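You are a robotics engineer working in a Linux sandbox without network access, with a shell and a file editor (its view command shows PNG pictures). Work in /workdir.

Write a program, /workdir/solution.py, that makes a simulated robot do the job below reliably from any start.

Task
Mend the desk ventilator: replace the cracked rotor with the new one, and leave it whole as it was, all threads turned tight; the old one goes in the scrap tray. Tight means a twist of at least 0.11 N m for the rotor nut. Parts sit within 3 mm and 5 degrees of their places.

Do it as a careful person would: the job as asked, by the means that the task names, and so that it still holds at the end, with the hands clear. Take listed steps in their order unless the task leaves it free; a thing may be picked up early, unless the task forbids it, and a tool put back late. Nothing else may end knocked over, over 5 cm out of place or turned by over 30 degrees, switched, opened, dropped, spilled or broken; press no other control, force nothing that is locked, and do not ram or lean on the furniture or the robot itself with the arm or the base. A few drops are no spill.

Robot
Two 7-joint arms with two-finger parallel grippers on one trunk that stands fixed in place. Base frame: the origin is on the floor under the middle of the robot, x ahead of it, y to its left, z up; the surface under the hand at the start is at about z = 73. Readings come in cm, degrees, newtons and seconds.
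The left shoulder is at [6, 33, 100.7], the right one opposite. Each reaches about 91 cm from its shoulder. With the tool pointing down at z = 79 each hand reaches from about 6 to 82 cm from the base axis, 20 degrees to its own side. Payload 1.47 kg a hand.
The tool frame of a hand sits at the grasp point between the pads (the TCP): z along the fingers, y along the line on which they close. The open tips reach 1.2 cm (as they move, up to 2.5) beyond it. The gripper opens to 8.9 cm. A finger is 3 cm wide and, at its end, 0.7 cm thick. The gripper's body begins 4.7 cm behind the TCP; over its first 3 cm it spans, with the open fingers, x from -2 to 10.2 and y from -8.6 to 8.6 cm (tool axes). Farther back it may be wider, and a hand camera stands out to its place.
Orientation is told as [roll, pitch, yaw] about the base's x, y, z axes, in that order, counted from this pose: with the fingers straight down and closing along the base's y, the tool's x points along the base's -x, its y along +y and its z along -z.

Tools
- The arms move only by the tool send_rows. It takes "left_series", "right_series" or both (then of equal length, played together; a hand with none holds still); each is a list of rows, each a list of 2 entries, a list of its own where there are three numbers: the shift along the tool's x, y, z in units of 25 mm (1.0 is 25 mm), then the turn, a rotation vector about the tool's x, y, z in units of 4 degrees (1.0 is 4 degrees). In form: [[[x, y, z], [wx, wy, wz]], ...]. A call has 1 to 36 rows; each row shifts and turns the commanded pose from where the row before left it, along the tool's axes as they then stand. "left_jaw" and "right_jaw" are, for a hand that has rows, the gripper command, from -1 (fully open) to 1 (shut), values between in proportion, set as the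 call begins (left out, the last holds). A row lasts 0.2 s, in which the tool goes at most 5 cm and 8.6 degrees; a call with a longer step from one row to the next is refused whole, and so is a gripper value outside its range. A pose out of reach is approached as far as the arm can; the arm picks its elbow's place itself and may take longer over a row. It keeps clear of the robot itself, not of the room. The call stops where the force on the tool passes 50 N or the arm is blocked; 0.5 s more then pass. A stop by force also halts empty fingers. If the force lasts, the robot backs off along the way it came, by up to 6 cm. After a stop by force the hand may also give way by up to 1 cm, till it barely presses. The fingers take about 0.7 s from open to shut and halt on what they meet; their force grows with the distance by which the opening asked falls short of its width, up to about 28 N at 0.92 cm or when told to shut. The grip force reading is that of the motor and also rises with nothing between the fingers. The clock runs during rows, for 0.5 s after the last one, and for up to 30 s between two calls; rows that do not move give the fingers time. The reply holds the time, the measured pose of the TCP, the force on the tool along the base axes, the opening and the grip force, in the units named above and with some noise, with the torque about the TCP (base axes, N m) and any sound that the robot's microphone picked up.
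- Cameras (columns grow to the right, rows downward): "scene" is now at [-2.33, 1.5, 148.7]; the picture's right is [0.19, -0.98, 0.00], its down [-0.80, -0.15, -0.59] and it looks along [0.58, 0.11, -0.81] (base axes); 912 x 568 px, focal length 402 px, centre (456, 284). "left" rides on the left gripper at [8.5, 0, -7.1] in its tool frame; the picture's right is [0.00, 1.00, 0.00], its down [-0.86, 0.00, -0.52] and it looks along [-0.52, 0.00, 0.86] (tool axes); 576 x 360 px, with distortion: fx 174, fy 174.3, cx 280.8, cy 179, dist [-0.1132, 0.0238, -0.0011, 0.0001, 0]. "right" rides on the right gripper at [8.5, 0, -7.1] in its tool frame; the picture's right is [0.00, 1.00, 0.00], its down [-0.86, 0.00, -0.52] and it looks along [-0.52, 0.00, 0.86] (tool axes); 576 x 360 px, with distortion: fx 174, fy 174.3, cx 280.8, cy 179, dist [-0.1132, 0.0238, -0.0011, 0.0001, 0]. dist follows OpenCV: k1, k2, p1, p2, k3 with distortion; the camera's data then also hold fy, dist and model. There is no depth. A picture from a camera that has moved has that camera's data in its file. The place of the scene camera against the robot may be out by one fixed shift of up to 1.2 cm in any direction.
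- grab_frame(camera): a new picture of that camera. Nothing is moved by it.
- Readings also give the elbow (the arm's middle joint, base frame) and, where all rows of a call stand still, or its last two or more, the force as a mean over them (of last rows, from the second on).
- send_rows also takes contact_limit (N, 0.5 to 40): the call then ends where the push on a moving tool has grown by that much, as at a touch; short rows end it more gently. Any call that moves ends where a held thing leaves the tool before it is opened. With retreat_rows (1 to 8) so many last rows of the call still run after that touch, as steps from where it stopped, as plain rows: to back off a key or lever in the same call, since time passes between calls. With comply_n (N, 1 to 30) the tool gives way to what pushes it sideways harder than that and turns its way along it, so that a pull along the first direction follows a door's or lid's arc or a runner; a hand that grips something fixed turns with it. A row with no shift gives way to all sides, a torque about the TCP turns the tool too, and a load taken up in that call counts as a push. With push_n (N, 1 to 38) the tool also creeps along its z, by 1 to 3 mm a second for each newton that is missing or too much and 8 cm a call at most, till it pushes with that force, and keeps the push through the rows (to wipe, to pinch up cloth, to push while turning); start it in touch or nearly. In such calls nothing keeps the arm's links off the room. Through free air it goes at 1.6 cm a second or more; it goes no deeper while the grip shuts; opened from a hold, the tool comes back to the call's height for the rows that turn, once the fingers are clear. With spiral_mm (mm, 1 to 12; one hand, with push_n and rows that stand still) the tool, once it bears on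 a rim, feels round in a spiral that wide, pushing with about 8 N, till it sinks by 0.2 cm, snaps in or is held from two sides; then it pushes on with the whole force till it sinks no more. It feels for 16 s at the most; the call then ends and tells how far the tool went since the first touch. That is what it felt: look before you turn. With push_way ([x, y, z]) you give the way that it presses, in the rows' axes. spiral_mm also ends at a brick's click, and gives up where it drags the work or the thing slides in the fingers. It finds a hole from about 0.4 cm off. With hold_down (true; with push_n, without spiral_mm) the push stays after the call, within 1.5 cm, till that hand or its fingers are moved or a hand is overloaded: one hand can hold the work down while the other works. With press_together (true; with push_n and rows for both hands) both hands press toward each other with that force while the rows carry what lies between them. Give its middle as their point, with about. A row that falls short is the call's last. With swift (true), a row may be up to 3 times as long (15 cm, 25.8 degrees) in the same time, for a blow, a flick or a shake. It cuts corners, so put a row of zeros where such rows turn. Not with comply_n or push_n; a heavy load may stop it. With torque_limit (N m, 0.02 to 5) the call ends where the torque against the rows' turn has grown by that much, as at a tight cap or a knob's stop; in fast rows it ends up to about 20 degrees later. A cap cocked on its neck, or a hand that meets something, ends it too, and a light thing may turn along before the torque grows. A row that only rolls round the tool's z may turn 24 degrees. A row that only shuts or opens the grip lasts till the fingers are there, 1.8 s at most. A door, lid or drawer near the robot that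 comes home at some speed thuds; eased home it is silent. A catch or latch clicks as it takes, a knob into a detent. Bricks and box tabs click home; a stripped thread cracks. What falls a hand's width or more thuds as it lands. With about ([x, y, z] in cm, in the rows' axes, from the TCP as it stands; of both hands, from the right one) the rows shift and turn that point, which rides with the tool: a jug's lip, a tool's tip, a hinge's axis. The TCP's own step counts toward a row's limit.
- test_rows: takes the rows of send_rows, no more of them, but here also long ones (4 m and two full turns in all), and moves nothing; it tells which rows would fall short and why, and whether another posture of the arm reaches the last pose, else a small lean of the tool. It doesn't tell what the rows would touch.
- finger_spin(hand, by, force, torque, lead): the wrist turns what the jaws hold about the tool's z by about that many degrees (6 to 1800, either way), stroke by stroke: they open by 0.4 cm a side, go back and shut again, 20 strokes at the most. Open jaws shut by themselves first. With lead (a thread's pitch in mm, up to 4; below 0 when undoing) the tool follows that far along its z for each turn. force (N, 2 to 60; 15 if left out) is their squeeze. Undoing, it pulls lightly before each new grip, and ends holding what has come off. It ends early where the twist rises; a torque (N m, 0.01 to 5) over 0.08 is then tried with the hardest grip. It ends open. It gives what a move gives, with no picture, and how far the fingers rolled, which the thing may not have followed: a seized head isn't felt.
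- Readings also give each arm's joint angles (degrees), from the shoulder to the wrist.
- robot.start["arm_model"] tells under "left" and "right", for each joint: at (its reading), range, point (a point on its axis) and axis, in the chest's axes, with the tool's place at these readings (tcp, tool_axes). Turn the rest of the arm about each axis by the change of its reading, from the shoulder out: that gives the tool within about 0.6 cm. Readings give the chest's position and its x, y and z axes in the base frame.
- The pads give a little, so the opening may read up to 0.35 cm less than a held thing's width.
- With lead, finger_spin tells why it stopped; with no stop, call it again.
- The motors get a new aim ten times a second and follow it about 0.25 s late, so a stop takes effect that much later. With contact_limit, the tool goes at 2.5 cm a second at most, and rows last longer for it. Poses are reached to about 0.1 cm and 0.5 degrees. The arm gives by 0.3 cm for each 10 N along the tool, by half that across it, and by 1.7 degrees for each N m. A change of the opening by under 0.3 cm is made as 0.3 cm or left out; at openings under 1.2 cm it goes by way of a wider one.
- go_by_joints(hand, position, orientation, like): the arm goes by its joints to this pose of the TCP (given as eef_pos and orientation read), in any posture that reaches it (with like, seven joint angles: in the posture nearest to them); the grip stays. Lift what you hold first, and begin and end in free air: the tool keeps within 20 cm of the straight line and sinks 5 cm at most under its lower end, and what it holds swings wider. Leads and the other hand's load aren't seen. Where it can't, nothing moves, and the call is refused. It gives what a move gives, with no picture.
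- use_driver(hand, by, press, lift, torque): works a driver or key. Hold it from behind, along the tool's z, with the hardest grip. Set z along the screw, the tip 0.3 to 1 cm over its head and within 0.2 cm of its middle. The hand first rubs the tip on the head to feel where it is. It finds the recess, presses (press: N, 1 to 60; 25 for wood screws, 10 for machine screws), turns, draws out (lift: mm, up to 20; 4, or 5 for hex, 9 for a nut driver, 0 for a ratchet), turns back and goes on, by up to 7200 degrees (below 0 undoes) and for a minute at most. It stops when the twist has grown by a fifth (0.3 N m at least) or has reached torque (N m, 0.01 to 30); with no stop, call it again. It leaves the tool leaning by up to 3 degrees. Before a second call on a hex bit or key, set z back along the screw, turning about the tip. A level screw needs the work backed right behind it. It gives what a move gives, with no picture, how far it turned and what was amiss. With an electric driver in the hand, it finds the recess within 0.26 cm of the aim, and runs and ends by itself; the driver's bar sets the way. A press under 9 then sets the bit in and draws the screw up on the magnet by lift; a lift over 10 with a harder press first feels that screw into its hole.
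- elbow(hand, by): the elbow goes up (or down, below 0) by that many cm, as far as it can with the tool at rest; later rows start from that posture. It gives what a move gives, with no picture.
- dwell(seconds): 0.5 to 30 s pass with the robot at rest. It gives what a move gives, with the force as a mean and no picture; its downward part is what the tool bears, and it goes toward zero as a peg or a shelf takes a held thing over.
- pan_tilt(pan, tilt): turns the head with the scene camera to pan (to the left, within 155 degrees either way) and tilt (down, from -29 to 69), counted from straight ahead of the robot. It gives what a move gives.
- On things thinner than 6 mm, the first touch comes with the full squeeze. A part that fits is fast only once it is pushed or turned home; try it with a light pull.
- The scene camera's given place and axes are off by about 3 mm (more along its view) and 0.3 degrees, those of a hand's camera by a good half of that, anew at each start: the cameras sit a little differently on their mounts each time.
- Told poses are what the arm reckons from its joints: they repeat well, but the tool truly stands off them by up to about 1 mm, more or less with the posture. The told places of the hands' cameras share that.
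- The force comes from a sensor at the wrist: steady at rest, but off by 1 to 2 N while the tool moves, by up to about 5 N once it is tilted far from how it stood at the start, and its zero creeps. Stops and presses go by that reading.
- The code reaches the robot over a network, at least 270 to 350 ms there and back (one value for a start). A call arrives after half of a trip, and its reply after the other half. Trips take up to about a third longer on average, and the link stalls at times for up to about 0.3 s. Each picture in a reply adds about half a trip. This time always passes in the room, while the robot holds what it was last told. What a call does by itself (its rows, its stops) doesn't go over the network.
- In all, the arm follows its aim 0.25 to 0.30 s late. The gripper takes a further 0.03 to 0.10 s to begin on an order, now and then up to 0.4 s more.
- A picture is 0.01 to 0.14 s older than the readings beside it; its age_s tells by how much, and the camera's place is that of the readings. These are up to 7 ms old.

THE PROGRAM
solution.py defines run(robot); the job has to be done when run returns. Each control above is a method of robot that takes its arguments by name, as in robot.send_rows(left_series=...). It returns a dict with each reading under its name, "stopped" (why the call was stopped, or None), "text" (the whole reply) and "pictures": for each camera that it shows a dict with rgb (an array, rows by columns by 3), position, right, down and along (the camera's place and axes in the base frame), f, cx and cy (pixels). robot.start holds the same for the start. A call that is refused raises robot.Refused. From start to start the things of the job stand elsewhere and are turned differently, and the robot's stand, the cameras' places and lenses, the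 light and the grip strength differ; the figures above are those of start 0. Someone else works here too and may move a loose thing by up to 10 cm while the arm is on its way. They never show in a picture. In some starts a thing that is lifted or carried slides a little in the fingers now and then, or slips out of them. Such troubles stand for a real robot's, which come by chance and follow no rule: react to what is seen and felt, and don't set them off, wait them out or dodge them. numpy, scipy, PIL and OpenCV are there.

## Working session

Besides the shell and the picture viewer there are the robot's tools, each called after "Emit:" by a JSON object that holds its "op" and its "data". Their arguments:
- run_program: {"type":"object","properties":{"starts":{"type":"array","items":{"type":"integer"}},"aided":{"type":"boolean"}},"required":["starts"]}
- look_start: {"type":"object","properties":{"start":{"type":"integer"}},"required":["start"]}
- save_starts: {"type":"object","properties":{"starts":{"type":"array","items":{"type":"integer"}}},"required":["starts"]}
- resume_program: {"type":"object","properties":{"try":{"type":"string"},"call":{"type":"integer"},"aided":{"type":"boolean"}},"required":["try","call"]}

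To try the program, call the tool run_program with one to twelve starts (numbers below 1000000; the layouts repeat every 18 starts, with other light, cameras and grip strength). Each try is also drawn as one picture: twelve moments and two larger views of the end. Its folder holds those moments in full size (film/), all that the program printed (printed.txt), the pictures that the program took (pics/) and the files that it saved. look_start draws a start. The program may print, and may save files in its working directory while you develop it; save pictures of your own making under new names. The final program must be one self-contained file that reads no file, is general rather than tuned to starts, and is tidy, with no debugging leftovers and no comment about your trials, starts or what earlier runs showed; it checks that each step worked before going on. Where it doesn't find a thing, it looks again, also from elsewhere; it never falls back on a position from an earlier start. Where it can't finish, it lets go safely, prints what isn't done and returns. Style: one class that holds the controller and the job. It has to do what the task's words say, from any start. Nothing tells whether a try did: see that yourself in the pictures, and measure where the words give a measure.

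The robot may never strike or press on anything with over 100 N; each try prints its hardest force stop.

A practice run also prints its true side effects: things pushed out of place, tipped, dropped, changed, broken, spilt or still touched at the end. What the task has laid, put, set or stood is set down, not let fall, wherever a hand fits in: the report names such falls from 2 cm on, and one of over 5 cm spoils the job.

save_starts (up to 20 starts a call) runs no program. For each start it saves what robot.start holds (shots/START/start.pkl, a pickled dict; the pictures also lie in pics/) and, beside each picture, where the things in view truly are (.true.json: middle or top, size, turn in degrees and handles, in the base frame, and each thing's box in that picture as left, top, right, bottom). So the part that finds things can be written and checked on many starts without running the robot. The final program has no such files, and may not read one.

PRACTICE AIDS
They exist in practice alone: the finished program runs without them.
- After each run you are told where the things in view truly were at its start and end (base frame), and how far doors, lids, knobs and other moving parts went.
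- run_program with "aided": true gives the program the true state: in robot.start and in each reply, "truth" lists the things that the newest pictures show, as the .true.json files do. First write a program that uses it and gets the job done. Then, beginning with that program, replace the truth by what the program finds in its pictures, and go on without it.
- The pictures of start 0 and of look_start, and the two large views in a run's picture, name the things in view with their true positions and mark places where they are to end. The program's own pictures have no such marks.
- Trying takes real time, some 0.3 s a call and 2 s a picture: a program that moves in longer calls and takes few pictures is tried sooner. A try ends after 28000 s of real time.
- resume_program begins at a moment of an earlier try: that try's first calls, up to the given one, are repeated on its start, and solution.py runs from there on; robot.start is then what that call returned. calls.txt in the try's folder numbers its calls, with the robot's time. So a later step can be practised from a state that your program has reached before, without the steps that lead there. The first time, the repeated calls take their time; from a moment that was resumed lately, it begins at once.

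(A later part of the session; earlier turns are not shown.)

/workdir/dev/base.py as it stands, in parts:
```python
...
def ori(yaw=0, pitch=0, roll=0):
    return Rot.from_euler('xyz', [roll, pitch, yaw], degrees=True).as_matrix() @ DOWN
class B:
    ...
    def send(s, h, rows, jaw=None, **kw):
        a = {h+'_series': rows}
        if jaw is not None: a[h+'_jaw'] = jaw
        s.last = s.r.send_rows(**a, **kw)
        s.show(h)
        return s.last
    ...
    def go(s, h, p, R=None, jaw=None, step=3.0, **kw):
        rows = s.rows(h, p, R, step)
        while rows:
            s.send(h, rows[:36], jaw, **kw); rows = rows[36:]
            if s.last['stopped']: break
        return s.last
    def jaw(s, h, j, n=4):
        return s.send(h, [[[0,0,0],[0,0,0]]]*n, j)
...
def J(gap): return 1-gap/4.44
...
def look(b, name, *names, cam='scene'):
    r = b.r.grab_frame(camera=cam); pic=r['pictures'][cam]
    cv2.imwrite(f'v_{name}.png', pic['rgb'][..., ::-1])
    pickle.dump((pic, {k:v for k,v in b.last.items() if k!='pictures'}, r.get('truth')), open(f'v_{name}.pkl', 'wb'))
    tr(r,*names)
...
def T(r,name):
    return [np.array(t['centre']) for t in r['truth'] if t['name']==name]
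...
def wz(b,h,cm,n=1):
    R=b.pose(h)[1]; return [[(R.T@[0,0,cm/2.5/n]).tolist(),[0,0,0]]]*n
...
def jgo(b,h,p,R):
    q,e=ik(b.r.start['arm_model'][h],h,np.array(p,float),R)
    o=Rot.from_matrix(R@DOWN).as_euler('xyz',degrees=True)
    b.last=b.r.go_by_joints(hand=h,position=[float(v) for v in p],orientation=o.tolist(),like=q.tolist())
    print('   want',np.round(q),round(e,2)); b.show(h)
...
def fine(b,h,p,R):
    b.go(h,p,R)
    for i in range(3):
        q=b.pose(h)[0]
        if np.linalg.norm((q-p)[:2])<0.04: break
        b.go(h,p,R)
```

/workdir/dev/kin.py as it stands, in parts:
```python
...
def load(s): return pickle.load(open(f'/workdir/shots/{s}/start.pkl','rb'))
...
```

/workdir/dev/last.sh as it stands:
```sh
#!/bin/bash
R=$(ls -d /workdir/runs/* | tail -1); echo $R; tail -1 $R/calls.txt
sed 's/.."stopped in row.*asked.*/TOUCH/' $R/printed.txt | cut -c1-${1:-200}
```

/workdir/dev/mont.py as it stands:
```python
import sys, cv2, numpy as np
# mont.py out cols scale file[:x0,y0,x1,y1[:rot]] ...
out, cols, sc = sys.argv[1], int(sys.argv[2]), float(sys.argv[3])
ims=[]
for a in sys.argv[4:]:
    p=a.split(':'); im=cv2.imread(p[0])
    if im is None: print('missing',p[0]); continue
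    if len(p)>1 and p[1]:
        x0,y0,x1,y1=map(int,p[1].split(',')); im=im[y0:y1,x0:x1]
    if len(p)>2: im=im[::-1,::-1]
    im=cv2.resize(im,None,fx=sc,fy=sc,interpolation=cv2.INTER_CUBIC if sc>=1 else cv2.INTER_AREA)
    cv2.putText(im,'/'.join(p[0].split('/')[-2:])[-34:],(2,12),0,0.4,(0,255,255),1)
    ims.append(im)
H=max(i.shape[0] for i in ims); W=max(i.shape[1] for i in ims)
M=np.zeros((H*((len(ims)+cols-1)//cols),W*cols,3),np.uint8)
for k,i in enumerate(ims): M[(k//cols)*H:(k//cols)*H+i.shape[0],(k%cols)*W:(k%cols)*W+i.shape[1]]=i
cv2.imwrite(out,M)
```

View /tmp/m1.png

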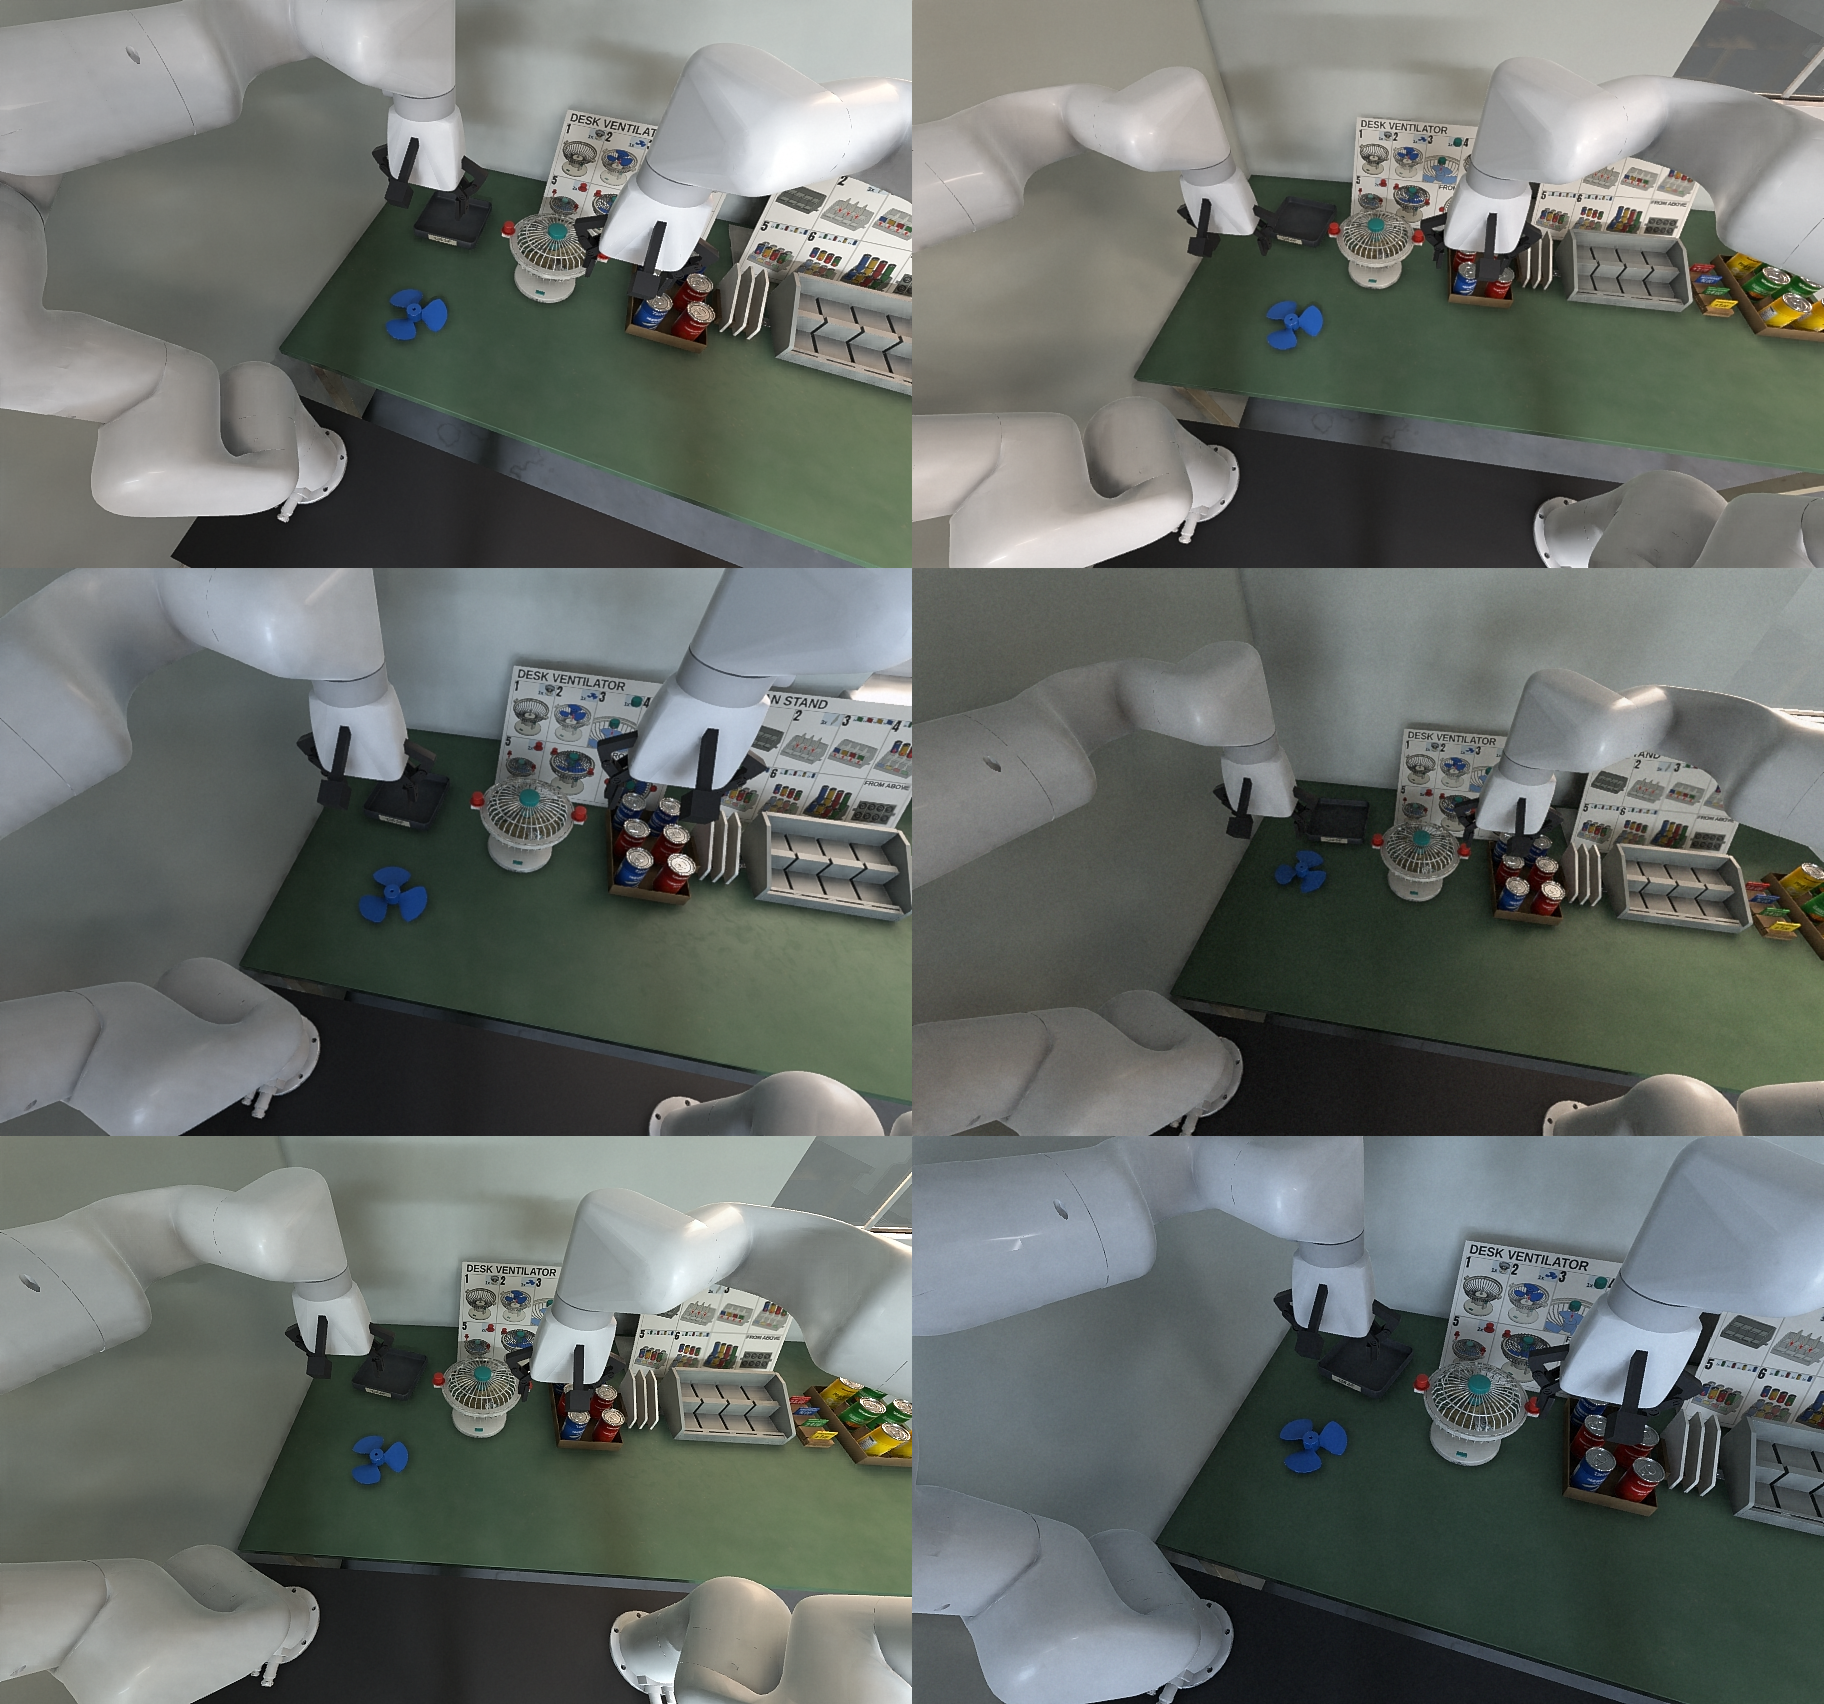

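```bash
cd /workdir && cat dev/e6.py; echo ------; cat dev/e7.py; echo -----; cat dev/e14.py; echo ----; cat dev/e15.py; tail -5 runs/017_start0/calls.txt | cut -c1-200; python3 - <<'E'
import json
for s in range(18):
    d={}
    for cam in ('scene','left','right'):
        for t in json.load(open(f'shots/{s}/pics/000_{cam}.true.json'))['things']:
            if t['name'].startswith('scrap'): d.setdefault(t['name'],t)
    print(s,[(k,{a:b for a,b in v.items() if a not in('name','box')}) for k,v in d.items()])
E
```

```text
def run(robot):
    b = B(robot)
    for i,(p,t) in enumerate([(50,20),(100,20),(150,25),(-150,25),(-100,20),(-40,20)]):
        r=robot.pan_tilt(pan=p,tilt=t)
        look(b,f'r{i}')
------
def run(robot):
    b = B(robot)
    c = T(robot.start,'front guard')[0]
    jgo(b,'left', [46,16,103], ori(250)); b.jaw('left',J(4.5),1)
    jgo(b,'right', [46,-20,103], ori(-250)); b.jaw('right',J(4.5),1)
    for h,o,s in (('left','right',1),('right','left',-1)):
        R=lean(-s*225,25,-s*125)
        p=np.array([c[0],c[1],90.4])-R[:,2]*2.5
        b.go(o,p+[0,0,6],R,jaw=1)
        b.go(o,p+[0,0,1.0],R)
        b.go(o,p+[0,0,-0.6],R,contact_limit=3,step=0.2)
        b.send(o,[Z]*15,push_n=30,push_way=(R.T@[0,0,-1]).tolist(),hold_down=True,comply_n=1)
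        b.go(h, [c[0],c[1]+s*10.8,96], ori(270*s),jaw=J(4.5))
        b.go(h, [c[0],c[1]+s*10.8,89.3], ori(270*s))
        b.jaw(h, 1, 2)
        b.send(h, dz(2.5,12)); print('       holderF', b.last[o+'_force'], b.last[o+'_eef_pos'])
        b.send(h, dz(6,3))
        look(b,'b'+h,'clip','vent')
        b.send(o,wz(b,o,8,4))
        b.go(o,[48,-20*s,100],ori(-250*s))
        spot=[30,22] if h=='left' else [36,-28]
        b.go(h,spot+[92],ori(270*s))
        setdown(b,h,spot+[76.2],ori(270*s))
        b.go(h,spot+[90],ori(270*s))
        b.go(h,[48,20*s,100],ori(250*s))
    R=ori(225)
    b.go('left',[c[0],c[1],98],R,jaw=J(6))
    b.go('left',[c[0],c[1],91.6],R,contact_limit=5)
    b.jaw('left',1,2)
    look(b,'c','guard','vent',cam='left')
    b.send('left',dz(1,5)+[Z]*2)
    b.send('left',dz(4,5)+[Z]*2)
    look(b,'d','guard','vent',cam='left')
    b.go('left',[36,-10,97],R)
    setdown(b,'left',[36,-10,91.6-12.5],R,gap=6)
    look(b,'e','guard','vent',cam='left')
    b.send('left',wz(b,'left',18,8))
    b.go('left',[c[0],c[1],96],R,jaw=J(6))
    look(b,'f','nut','crack',cam='left')
    b.go('left',[c[0],c[1],90],R)
    look(b,'g','nut','crack',cam='left')
-----
def run(robot):
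    b = B(robot); Zv=np.array([0,0,1.]); R=ori(225)
    sh=b.show; b.show=lambda h:None
    c=np.array([58.9,-1.98,0])
    def info(tag,*n):
        print(tag); sh('left'); look(b,tag,*n,cam='left')
    fine(b,'left',c+91.3*Zv,R)
    b.go('left',c+86*Zv,R,contact_limit=3,step=0.2)
    for k in range(3):
        if b.pose('left')[0][2]<87.2: break
        b.send('left',[Z]*5,push_n=6,spiral_mm=2)
    b.jaw('left',J(4.5),1); info('seated','new')
    b.go('left',c+95*Zv,R)
    n=np.array([26.03,1.93,0])
    b.go('left',n+95*Zv,R); b.go('left',n+79*Zv,R); fine(b,'left',n+75.9*Zv,R)
    b.jaw('left',1,1); info('nutgrip','nut')
    b.go('left',n+95*Zv,R); b.go('left',c+95*Zv,R)
    fine(b,'left',c+90*Zv,R); info('over','nut')
    b.go('left',c+87*Zv,R,contact_limit=3,step=0.2); info('on','nut')
    b.show=sh
    for i in range(3):
        spin(b,by=1800,lead=1.0,force=20,torque=0.16); look(b,f's{i}','nut','new','vent',cam='left')
        if b.last['stopped']: break
----
def run(robot):
    b = B(robot); Zv=np.array([0,0,1.])
    sh=b.show; b.show=lambda h:None
    def info(tag):
        r=robot.grab_frame(camera='left'); L=b.last
        print(tag,L['left_orientation'][2],L['left_force'],L['left_wrist_torque'],L['left_finger_gap'],[(t['centre'][2],t['yaw']) for t in r['truth'] if t['name'] in('rotor nut','desk ventilator')], (L['stopped'] or '')[28:70])
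    p,R=b.pose('left')
    jgo(b,'left',p,ori(260))
    b.send('left',[Z]*4); info('free')
    b.jaw('left',1,1);b.send('left',[Z]*4); info('grip')
    for i in range(34):
        b.send('left',[[[0,0,0],[0,0,0.5]]]*2+[Z]*3); info(i)
417 1050.4 s grab_frame
418 1111.2 s finger_spin
419 1111.6 s grab_frame
420 1135.4 s finger_spin
421 1135.7 s grab_frame
0 [('scrap', {'top': [71.0, 25.2, 73.4], 'size': [17.4, 17.4], 'yaw': -70.0})]
1 [('scrap', {'top': [69.0, 25.3, 73.4], 'size': [17.4, 17.4], 'yaw': -92.0})]
2 [('scrap', {'top': [71.6, 23.5, 73.4], 'size': [17.4, 17.4], 'yaw': -79.0})]
3 [('scrap', {'top': [79.3, 20.8, 73.4], 'size': [17.4, 17.4], 'yaw': -90.0})]
4 [('scrap', {'top': [75.0, 29.5, 73.4], 'size': [17.4, 17.4], 'yaw': -77.0})]
5 [('scrap', {'top': [70.4, 24.4, 73.4], 'size': [17.4, 17.4], 'yaw': -96.0}), ('scrap tray', {'centre': [70.4, 24.4, 74.4], 'size': [18.0, 18.0, 2.8], 'yaw': -96.0, 'tilt': 0, 'foot_top_z': [73.0, 75.8]})]
6 [('scrap', {'top': [75.8, 31.8, 73.4], 'size': [17.4, 17.4], 'yaw': -89.0})]
7 [('scrap', {'top': [79.7, 33.5, 73.4], 'size': [17.4, 17.4], 'yaw': -100.0})]
8 [('scrap', {'top': [68.9, 28.1, 73.4], 'size': [17.4, 17.4], 'yaw': -97.0})]
9 [('scrap', {'top': [78.0, 23.6, 73.4], 'size': [17.4, 17.4], 'yaw': -88.0})]
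10 [('scrap', {'top': [73.5, 25.2, 73.4], 'size': [17.4, 17.4], 'yaw': -104.0})]
11 [('scrap', {'top': [74.7, 25.0, 73.4], 'size': [17.4, 17.4], 'yaw': -105.0})]
12 [('scrap', {'top': [80.4, 21.9, 73.4], 'size': [17.4, 17.4], 'yaw': -92.0})]
13 [('scrap', {'top': [76.5, 28.3, 73.4], 'size': [17.4, 17.4], 'yaw': -87.0})]
14 [('scrap', {'top': [81.3, 22.7, 73.4], 'size': [17.4, 17.4], 'yaw': -84.0})]
15 [('scrap', {'top': [88.3, 20.9, 73.4], 'size': [17.4, 17.4], 'yaw': -106.0})]
16 [('scrap', {'top': [74.3, 26.2, 73.4], 'size': [17.4, 17.4], 'yaw': -124.0})]
17 [('scrap', {'top': [81.6, 20.8, 73.4], 'size': [17.4, 17.4], 'yaw': -90.0})]
```

```bash
cd /workdir && python3 dev/mont.py /tmp/a.png 3 1 runs/004_start0/v_*.png runs/009_start0/v_{c,d,e,f,g}.png
```

```text
(no output)
```

View /tmp/a.png

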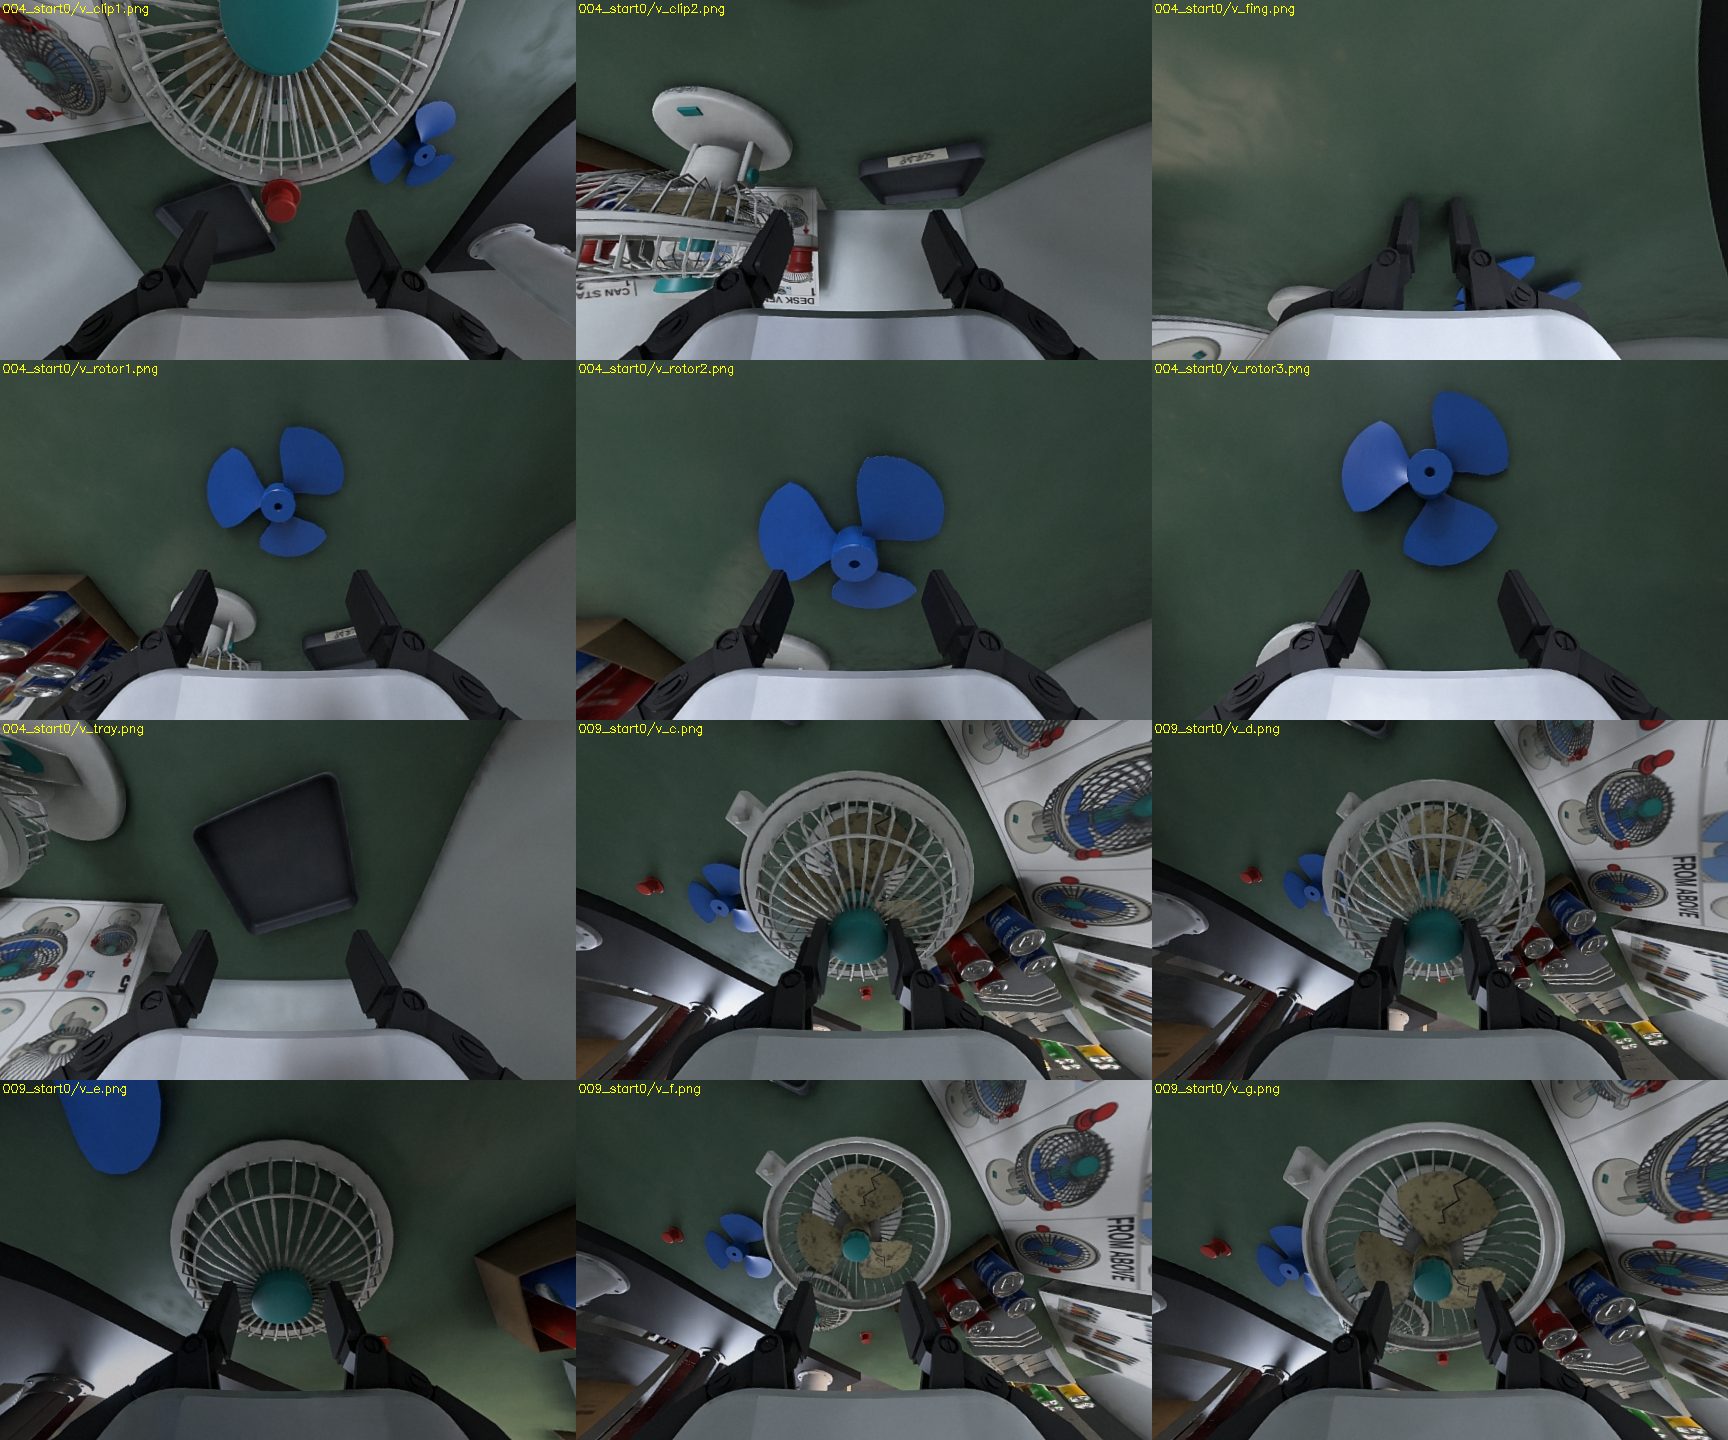

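```bash
cd /workdir && cat > dev/e16.py <<'E'
def run(robot):
    b = B(robot); Zv=np.array([0,0,1.]); R=ori(225)
    sh=b.show; b.show=lambda h:None
    def info(tag,*n):
        print(tag); sh('left'); look(b,tag,*n,cam='left')
    b.jaw('left',J(6),1)
    b.send('left',wz(b,'left',10,5))
    jgo(b,'left',[46,0,100],R)
    r=robot.grab_frame(camera='scene')
    for t in r['truth']: print(t['name'],t.get('centre'),t.get('yaw'),t.get('size'))
    g=T(r,'front guard')[0]*[1,1,0]; c=T(r,'rotor nut')[0]*[1,1,0]
    b.go('left',g+95*Zv,R); b.go('left',g+82*Zv,R); fine(b,'left',g+79.15*Zv,R)
    b.jaw('left',1,1); info('grip','guard')
    b.go('left',g+97*Zv,R); b.go('left',c+97*Zv,R)
    for k,d in enumerate([(0,0),(0.2,0),(0.4,0),(0,0.3),(0,-0.6),(0,0)]):
        p=c+[d[0],d[1],0]
        fine(b,'left',p+93.5*Zv,R)
        b.go('left',p+90.5*Zv,R,contact_limit=3,step=0.2); info(f'd{k}','front','vent')
        if k in (2,3):
            b.send('left',[Z]*5,push_n=4,spiral_mm=4); info(f's{k}','front','vent')
        if k<5: b.send('left',wz(b,'left',2,3))
    b.jaw('left',J(6),1); b.send('left',wz(b,'left',6,3)); info('off','front','vent')
E
cat dev/base.py dev/e16.py > solution.py
```

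```text
(no output)
```

Emit:
{"op": "resume_program", "data": {"try": "017_start0", "call": 421, "aided": true}}

```text
start 0: the program ran to its end; ended at 1245 s after 46 calls; force stops 0; side effects: none; picture: runs/019_start0/film.png
truly, at the start (base frame, cm): new rotor middle [38.2, 9.9, 74.4], turned 17.0 degrees; front guard middle [59.0, -2.0, 87.9], turned -90.0 degrees; rotor nut middle [59.0, -2.0, 86.0], turned -90.0 degrees; guard clip middle [59.0, 8.8, 87.2], turned -90.0 degrees; guard clip middle [59.0, -12.8, 87.2], turned -90.0 degrees; cracked rotor middle [59.0, -2.6, 83.6], turned -90.0 degrees; scrap top [71.0, 25.2, 73.4], turned -70.0 degrees; herring can middle [53.7, -26.3, 77.8], turned -56.0 degrees; desk ventilator middle [59.0, -2.0, 80.1], turned -90.0 degrees
truly, at the end (base frame, cm): new rotor middle [59.3, -1.7, 83.6], turned 25.0 degrees; front guard middle [36.0, -9.4, 75.4], turned -90.0 degrees; rotor nut middle [58.7, -2.0, 86.1], turned -148.0 degrees; guard clip middle [29.9, 22.0, 74.0], turned -90.0 degrees; guard clip middle [36.1, -27.9, 74.0], turned -90.0 degrees; cracked rotor middle [71.0, 24.6, 74.8], turned -91.0 degrees; scrap top [71.0, 25.2, 73.4], turned -70.0 degrees; desk ventilator middle [58.7, -2.0, 80.1], turned -96.0 degrees; herring can middle [53.7, -26.3, 77.8], turned -56.0 degrees; tomato paste can middle [62.0, -26.3, 77.8], turned -100.0 degrees; tomato paste can middle [53.7, -34.6, 77.8], turned -73.0 degrees; tomato paste can middle [62.0, -34.6, 77.8], turned -88.0 degrees; card tray middle [62.0, -30.5, 74.7], turned -90.0 degrees; herring can middle [70.3, -26.3, 77.8], turned -140.0 degrees; leaflet middle [86.3, -16.3, 86.3], turned -92.0 degrees; herring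 can middle [70.3, -34.6, 77.8], turned -139.0 degrees
3.0, 75.1]
     * guard clip [36.1, -27.9, 74.0] -90.0 0 [73.0, 75.1]
d0
t=1164.3 l p=[58.73,-1.95,90.46] o=[-0.2,0.0,-135.0] F=[0.2,0.4,0.3] T=[-0.08,0.03,-0.02] gap=0.0 gf=21.8 J=[32,35,2,78,-1,67,79]
     * front guard [36.0, -9.4, 75.4] -90.0 0 [73.0, 77.9]
     * desk ventilator [58.7, -1.9, 80.1] -96.0 0 [73.0, 87.3]
d1
t=1171.5 l p=[58.93,-1.96,90.46] o=[0.2,-0.3,-135.0] F=[0.1,0.3,0.2] T=[-0.07,0.01,-0.02] gap=0.0 gf=21.4 J=[32,35,2,78,-1,67,79]
     * front guard [36.0, -9.4, 75.4] -90.0 0 [73.0, 77.9]
     * desk ventilator [58.7, -1.9, 80.1] -96.0 0 [73.0, 87.3]
d2
t=1178.8 l p=[59.15,-1.87,90.5] o=[0.5,0.1,-135.0] F=[0.3,0.2,0.0] T=[-0.05,0.04,-0.02] gap=0.0 gf=22.5 J=[32,35,2,78,-1,66,79]
     * front guard [36.0, -9.4, 75.4] -90.0 0 [73.0, 77.9]
     * desk ventilator [58.7, -1.9, 80.1] -96.0 0 [73.0, 87.3]
s2
t=1197.6 l p=[59.16,-1.89,89.5] o=[0.5,0.1,-135.0] F=[-1.7,1.9,4.9] T=[-0.07,0.11,-0.03] gap=0.0 gf=21.7 J=[32,36,2,79,-1,65,79]
    ['the left tool went since the first touch: [0.01, -0.01, 0.0]']
     * front guard [36.0, -9.4, 75.4] -90.0 0 [73.0, 77.9]
     * desk ventilator [58.7, -2.0, 80.1] -96.0 0 [73.0, 87.3]
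d3
t=1207.2 l p=[58.69,-1.59,90.48] o=[-0.2,0.3,-135.0] F=[0.2,0.1,0.1] T=[-0.04,0.03,-0.02] gap=0.0 gf=22.1 J=[32,35,2,79,-2,66,79]
     * front guard [36.0, -9.4, 75.4] -90.0 0 [73.0, 77.9]
     * desk ventilator [58.7, -2.0, 80.1] -96.0 0 [73.0, 87.3]
s3
t=1226.0 l p=[59.06,-1.2,89.51] o=[-0.3,0.0,-135.1] F=[-2.0,1.7,3.8] T=[-0.06,0.06,-0.03] gap=0.0 gf=22.8 J=[32,36,2,79,-1,66,78]
    ['the left tool went since the first touch: [0.35, 0.4, -0.01]']
     * front guard [36.0, -9.4, 75.4] -90.0 0 [73.0, 77.9]
     * desk ventilator [58.7, -2.0, 80.1] -96.0 0 [73.0, 87.3]
d4
t=1233.1 l p=[58.66,-2.51,90.59] o=[-0.2,0.1,-135.1] F=[0.2,0.3,0.2] T=[-0.06,0.03,-0.02] gap=0.0 gf=22.1 J=[33,36,2,77,-1,68,80]
     * front guard [36.0, -9.4, 75.4] -90.0 0 [73.0, 77.9]
     * desk ventilator [58.7, -2.0, 80.1] -96.0 0 [73.0, 87.3]
d5
t=1240.2 l p=[58.75,-1.9,90.46] o=[-0.2,0.1,-135.1] F=[0.3,0.3,0.2] T=[-0.07,0.05,-0.02] gap=0.0 gf=22.3 J=[32,35,2,78,-1,67,79]
     * front guard [36.0, -9.4, 75.4] -90.0 0 [73.0, 77.9]
     * desk ventilator [58.7, -2.0, 80.1] -96.0 0 [73.0, 87.3]
off
t=1243.8 l p=[58.72,-1.92,96.47] o=[-0.2,0.1,-135.2] F=[0.4,0.4,-0.3] T=[-0.07,0.05,-0.02] gap=6.0 gf=0.1 J=[32,34,2,71,-1,76,79]
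     * front guard [36.0, -9.4, 75.4] -90.0 0 [73.0, 77.9]
     * desk ventilator [58.7, -2.0, 80.1] -96.0 0 [73.0, 87.3]
```

```bash
cd /workdir && head -30 runs/019_start0/printed.txt | cut -c1-220; python3 dev/mont.py /tmp/a.png 2 1 runs/019_start0/v_grip.png runs/019_start0/v_d0.png
```

```text
   want [ 40.   8.   0. 101.   0.  70.  85.] 0.0
new rotor [59.3, -1.7, 83.6] 25.0 [13.9, 14.5, 2.8]
front guard [35.9, -10.1, 75.4] -90.0 [19.2, 19.2, 4.9]
rotor nut [58.7, -1.9, 86.1] -148.0 [3.0, 3.0, 2.0]
guard clip [29.9, 22.0, 74.0] -90.0 [3.3, 3.3, 2.1]
guard clip [36.1, -27.9, 74.0] -90.0 [3.3, 3.3, 2.1]
cracked rotor [71.0, 24.6, 74.8] -91.0 [13.9, 14.5, 2.8]
scrap None -70.0 [17.4, 17.4]
herring can [53.7, -26.3, 77.8] -56.0 [5.3, 5.3, 8.8]
desk ventilator [58.7, -1.9, 80.1] -96.0 [24.0, 20.2, 14.3]
tomato paste can [62.0, -26.3, 77.8] -100.0 [5.3, 5.3, 8.8]
tomato paste can [53.7, -34.6, 77.8] -73.0 [5.3, 5.3, 8.8]
tomato paste can [62.0, -34.6, 77.8] -88.0 [5.3, 5.3, 8.8]
card tray [62.0, -30.5, 74.7] -90.0 [16.0, 24.3, 3.4]
herring can [70.3, -26.3, 77.8] -140.0 [5.3, 5.3, 8.8]
herring can [70.3, -34.6, 77.8] -139.0 [5.3, 5.3, 8.8]
divider [64.0, -42.7, 78.2] -90.0 [0.6, 14.0, 9.0]
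grip
t=1150.5 l p=[35.88,-10.07,79.19] o=[0.0,-0.1,-135.0] F=[0.3,0.1,0.0] T=[-0.02,0.04,-0.01] gap=4.07 gf=28.3 J=[48,25,8,116,-5,40,104]
     * front guard [35.8, -10.0, 75.5] -90.0 0 [73.0, 77.9]
     * guard clip [29.9, 22.0, 74.0] -90.0 0 [73.0, 75.1]
     * guard clip [36.1, -27.9, 74.0] -90.0 0 [73.0, 75.1]
d0
t=1164.3 l p=[58.73,-1.95,90.46] o=[-0.2,0.0,-135.0] F=[0.2,0.4,0.3] T=[-0.08,0.03,-0.02] gap=0.0 gf=21.8 J=[32,35,2,78,-1,67,79]
     * front guard [36.0, -9.4, 75.4] -90.0 0 [73.0, 77.9]
     * desk ventilator [58.7, -1.9, 80.1] -96.0 0 [73.0, 87.3]
d1
t=1171.5 l p=[58.93,-1.96,90.46] o=[0.2,-0.3,-135.0] F=[0.1,0.3,0.2] T=[-0.07,0.01,-0.02] gap=0.0 gf=21.4 J=[32,35,2,78,-1,67,79]
     * front guard [36.0, -9.4, 75.4] -90.0 0 [73.0, 77.9]
     * desk ventilator [58.7, -1.9, 80.1] -96.0 0 [73.0, 87.3]
```

View /tmp/a.png

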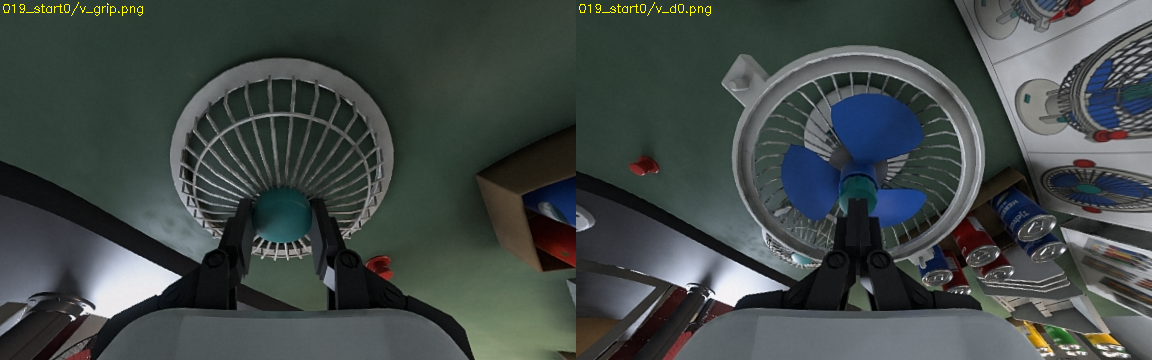

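```bash
cd /workdir && cat > dev/e16.py <<'E'
def run(robot):
    b = B(robot); Zv=np.array([0,0,1.]); R=ori(225)
    sh=b.show
    def info(tag,*n):
        print(tag); sh('left'); look(b,tag,*n,cam='left')
    b.jaw('left',J(6),1)
    b.send('left',wz(b,'left',10,5))
    jgo(b,'left',[46,0,100],R)
    r=robot.grab_frame(camera='scene')
    g=T(r,'front guard')[0]*[1,1,0]; c=T(r,'rotor nut')[0]*[1,1,0]
    b.go('left',g+95*Zv,R); b.go('left',g+82*Zv,R); fine(b,'left',g+79.15*Zv,R)
    b.jaw('left',1,1); info('grip','front')
    b.go('left',g+97*Zv,R); info('up','front')
    b.go('left',c+97*Zv,R); info('over','front')
E
cat dev/base.py dev/e16.py > solution.py
```

```text
(no output)
```

Emit:
{"op": "resume_program", "data": {"try": "017_start0", "call": 421, "aided": true}}

```text
start 0: the program ran to its end; ended at 1161 s after 16 calls; force stops 0; side effects: cf guard is still touched; picture: runs/020_start0/film.png
truly, at the start (base frame, cm): new rotor middle [38.2, 9.9, 74.4], turned 17.0 degrees; front guard middle [59.0, -2.0, 87.9], turned -90.0 degrees; rotor nut middle [59.0, -2.0, 86.0], turned -90.0 degrees; guard clip middle [59.0, 8.8, 87.2], turned -90.0 degrees; guard clip middle [59.0, -12.8, 87.2], turned -90.0 degrees; cracked rotor middle [59.0, -2.6, 83.6], turned -90.0 degrees; scrap top [71.0, 25.2, 73.4], turned -70.0 degrees; herring can middle [53.7, -26.3, 77.8], turned -56.0 degrees; desk ventilator middle [59.0, -2.0, 80.1], turned -90.0 degrees
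truly, at the end (base frame, cm): new rotor middle [59.3, -1.7, 83.6], turned 25.0 degrees; front guard middle [58.7, -1.8, 93.5], turned -90.0 degrees; rotor nut middle [58.7, -1.9, 86.1], turned -148.0 degrees; guard clip middle [29.9, 22.0, 74.0], turned -90.0 degrees; guard clip middle [36.1, -27.9, 74.0], turned -90.0 degrees; cracked rotor middle [71.0, 24.6, 74.8], turned -91.0 degrees; scrap top [71.0, 25.2, 73.4], turned -70.0 degrees; desk ventilator middle [58.7, -1.9, 80.1], turned -96.0 degrees; herring can middle [53.7, -26.3, 77.8], turned -56.0 degrees; tomato paste can middle [62.0, -26.3, 77.8], turned -100.0 degrees; tomato paste can middle [53.7, -34.6, 77.8], turned -73.0 degrees; tomato paste can middle [62.0, -34.6, 77.8], turned -88.0 degrees; card tray middle [62.0, -30.5, 74.7], turned -90.0 degrees; herring can middle [70.3, -26.3, 77.8], turned -140.0 degrees; leaflet middle [86.3, -16.3, 86.3], turned -92.0 degrees; herring can middle [70.3, -34.6, 77.8], turned -139.0 degrees
t=1136.2 l p=[58.81,-1.88,88.14] o=[-0.1,0.2,47.0] F=[0.2,0.2,0.0] T=[-0.05,0.03,-0.02] gap=6.05 gf=0.0 J=[14,39,26,80,-18,65,-90]
t=1138.2 l p=[58.73,-1.88,98.09] o=[0.0,0.3,47.0] F=[0.1,0.1,-0.2] T=[-0.03,0.02,-0.02] gap=6.05 gf=0.0 J=[16,36,28,68,-16,80,-91]
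   want [ 40.   8.   0. 101.   0.  70.  85.] 0.0
t=1142.7 l p=[45.98,0.02,100.01] o=[0.2,0.0,-135.1] F=[0.4,0.3,-0.1] T=[-0.06,0.06,-0.02] gap=6.05 gf=0.2 J=[38,8,2,102,0,70,85]
t=1145.4 l p=[35.95,-10.15,94.96] o=[0.0,0.1,-134.9] F=[0.6,0.0,0.1] T=[-0.02,0.09,-0.02] gap=6.05 gf=0.1 J=[47,12,9,106,-2,63,102]
t=1147.4 l p=[35.89,-10.02,82.01] o=[0.0,0.1,-135.0] F=[0.3,0.1,-0.3] T=[-0.03,0.04,-0.03] gap=6.05 gf=0.2 J=[47,22,8,115,-4,44,103]
t=1148.6 l p=[35.87,-10.17,79.23] o=[-0.3,-0.3,-135.0] F=[0.4,0.2,0.0] T=[-0.05,0.06,-0.02] gap=6.05 gf=0.1 J=[47,25,8,115,-5,40,104]
t=1149.7 l p=[35.95,-10.12,79.08] o=[0.0,0.1,-135.0] F=[0.1,0.2,0.0] T=[-0.05,0.02,-0.02] gap=6.05 gf=0.0 J=[48,25,8,115,-5,40,104]
t=1150.8 l p=[35.92,-10.03,79.19] o=[0.0,0.1,-135.0] F=[0.3,0.1,0.0] T=[-0.03,0.04,-0.02] gap=6.05 gf=0.1 J=[48,25,8,116,-5,40,104]
t=1151.9 l p=[35.82,-10.15,79.15] o=[0.0,0.1,-135.0] F=[0.3,0.2,-0.1] T=[-0.04,0.04,-0.02] gap=6.05 gf=0.1 J=[48,25,8,116,-5,40,104]
t=1153.9 l p=[35.84,-10.15,79.16] o=[0.0,0.0,-135.0] F=[-0.4,1.3,5.2] T=[0.31,0.28,-0.01] gap=4.07 gf=28.0 J=[48,25,8,116,-5,40,104]
grip
t=1153.9 l p=[35.84,-10.15,79.16] o=[0.0,0.0,-135.0] F=[-0.4,1.3,5.2] T=[0.31,0.28,-0.01] gap=4.07 gf=28.0 J=[48,25,8,116,-5,40,104]
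     * front guard [35.8, -10.0, 75.5] -90.0 0 [73.0, 77.9]
t=1156.6 l p=[35.91,-10.01,96.87] o=[0.0,-0.2,-135.0] F=[0.4,0.1,-0.9] T=[-0.05,0.05,-0.03] gap=4.07 gf=27.8 J=[46,10,10,104,-2,66,101]
up
t=1156.6 l p=[35.91,-10.01,96.87] o=[0.0,-0.2,-135.0] F=[0.4,0.1,-0.9] T=[-0.05,0.05,-0.03] gap=4.07 gf=27.8 J=[46,10,10,104,-2,66,101]
     * front guard [35.9, -9.9, 93.3] -90.0 0 [90.7, 95.8]
t=1159.9 l p=[58.66,-1.9,97.23] o=[0.3,0.2,-135.1] F=[0.1,-0.1,-0.3] T=[-0.01,0.03,-0.03] gap=4.07 gf=28.0 J=[32,33,2,71,-2,76,79]
over
t=1159.9 l p=[58.66,-1.9,97.23] o=[0.3,0.2,-135.1] F=[0.1,-0.1,-0.3] T=[-0.01,0.03,-0.03] gap=4.07 gf=28.0 J=[32,33,2,71,-2,76,79]
     * front guard [58.7, -1.8, 93.5] -90.0 0 [91.0, 95.9]
```

```bash
cd /workdir && dev/last.sh 260
```

```text
/workdir/runs/020_start0
437 1160.2 s grab_frame
t=1136.2 l p=[58.81,-1.88,88.14] o=[-0.1,0.2,47.0] F=[0.2,0.2,0.0] T=[-0.05,0.03,-0.02] gap=6.05 gf=0.0 J=[14,39,26,80,-18,65,-90]
t=1138.2 l p=[58.73,-1.88,98.09] o=[0.0,0.3,47.0] F=[0.1,0.1,-0.2] T=[-0.03,0.02,-0.02] gap=6.05 gf=0.0 J=[16,36,28,68,-16,80,-91]
   want [ 40.   8.   0. 101.   0.  70.  85.] 0.0
t=1142.7 l p=[45.98,0.02,100.01] o=[0.2,0.0,-135.1] F=[0.4,0.3,-0.1] T=[-0.06,0.06,-0.02] gap=6.05 gf=0.2 J=[38,8,2,102,0,70,85]
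t=1145.4 l p=[35.95,-10.15,94.96] o=[0.0,0.1,-134.9] F=[0.6,0.0,0.1] T=[-0.02,0.09,-0.02] gap=6.05 gf=0.1 J=[47,12,9,106,-2,63,102]
t=1147.4 l p=[35.89,-10.02,82.01] o=[0.0,0.1,-135.0] F=[0.3,0.1,-0.3] T=[-0.03,0.04,-0.03] gap=6.05 gf=0.2 J=[47,22,8,115,-4,44,103]
t=1148.6 l p=[35.87,-10.17,79.23] o=[-0.3,-0.3,-135.0] F=[0.4,0.2,0.0] T=[-0.05,0.06,-0.02] gap=6.05 gf=0.1 J=[47,25,8,115,-5,40,104]
t=1149.7 l p=[35.95,-10.12,79.08] o=[0.0,0.1,-135.0] F=[0.1,0.2,0.0] T=[-0.05,0.02,-0.02] gap=6.05 gf=0.0 J=[48,25,8,115,-5,40,104]
t=1150.8 l p=[35.92,-10.03,79.19] o=[0.0,0.1,-135.0] F=[0.3,0.1,0.0] T=[-0.03,0.04,-0.02] gap=6.05 gf=0.1 J=[48,25,8,116,-5,40,104]
t=1151.9 l p=[35.82,-10.15,79.15] o=[0.0,0.1,-135.0] F=[0.3,0.2,-0.1] T=[-0.04,0.04,-0.02] gap=6.05 gf=0.1 J=[48,25,8,116,-5,40,104]
t=1153.9 l p=[35.84,-10.15,79.16] o=[0.0,0.0,-135.0] F=[-0.4,1.3,5.2] T=[0.31,0.28,-0.01] gap=4.07 gf=28.0 J=[48,25,8,116,-5,40,104]
grip
t=1153.9 l p=[35.84,-10.15,79.16] o=[0.0,0.0,-135.0] F=[-0.4,1.3,5.2] T=[0.31,0.28,-0.01] gap=4.07 gf=28.0 J=[48,25,8,116,-5,40,104]
     * front guard [35.8, -10.0, 75.5] -90.0 0 [73.0, 77.9]
t=1156.6 l p=[35.91,-10.01,96.87] o=[0.0,-0.2,-135.0] F=[0.4,0.1,-0.9] T=[-0.05,0.05,-0.03] gap=4.07 gf=27.8 J=[46,10,10,104,-2,66,101]
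up
t=1156.6 l p=[35.91,-10.01,96.87] o=[0.0,-0.2,-135.0] F=[0.4,0.1,-0.9] T=[-0.05,0.05,-0.03] gap=4.07 gf=27.8 J=[46,10,10,104,-2,66,101]
     * front guard [35.9, -9.9, 93.3] -90.0 0 [90.7, 95.8]
t=1159.9 l p=[58.66,-1.9,97.23] o=[0.3,0.2,-135.1] F=[0.1,-0.1,-0.3] T=[-0.01,0.03,-0.03] gap=4.07 gf=28.0 J=[32,33,2,71,-2,76,79]
over
t=1159.9 l p=[58.66,-1.9,97.23] o=[0.3,0.2,-135.1] F=[0.1,-0.1,-0.3] T=[-0.01,0.03,-0.03] gap=4.07 gf=28.0 J=[32,33,2,71,-2,76,79]
     * front guard [58.7, -1.8, 93.5] -90.0 0 [91.0, 95.9]
```

```bash
cd /workdir && cat > dev/e17.py <<'E'
def run(robot):
    b = B(robot); Zv=np.array([0,0,1.]); R=ori(225)
    sh=b.show; b.show=lambda h:None
    def info(tag,*n):
        print(tag); sh('left'); look(b,tag,*n,cam='left')
    c=np.array([58.7,-2.0,0])
    for k,d in enumerate([(0,0),(0.15,0),(0.3,0),(0,0.45),(-0.3,0),(0,-0.7),(0,0)]):
        p=c+[d[0],d[1],0]
        fine(b,'left',p+93.5*Zv,R)
        b.go('left',p+90.5*Zv,R,contact_limit=3,step=0.2); info(f'd{k}','front','vent')
        if k in (2,3):
            b.send('left',[Z]*5,push_n=4,spiral_mm=4); info(f's{k}','front','vent')
        if k<6: b.send('left',wz(b,'left',2,3))
    b.jaw('left',J(6),1); b.send('left',wz(b,'left',6,3)); info('off','front','vent')
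E
cat dev/base.py dev/e17.py > solution.py
```

```text
(no output)
```

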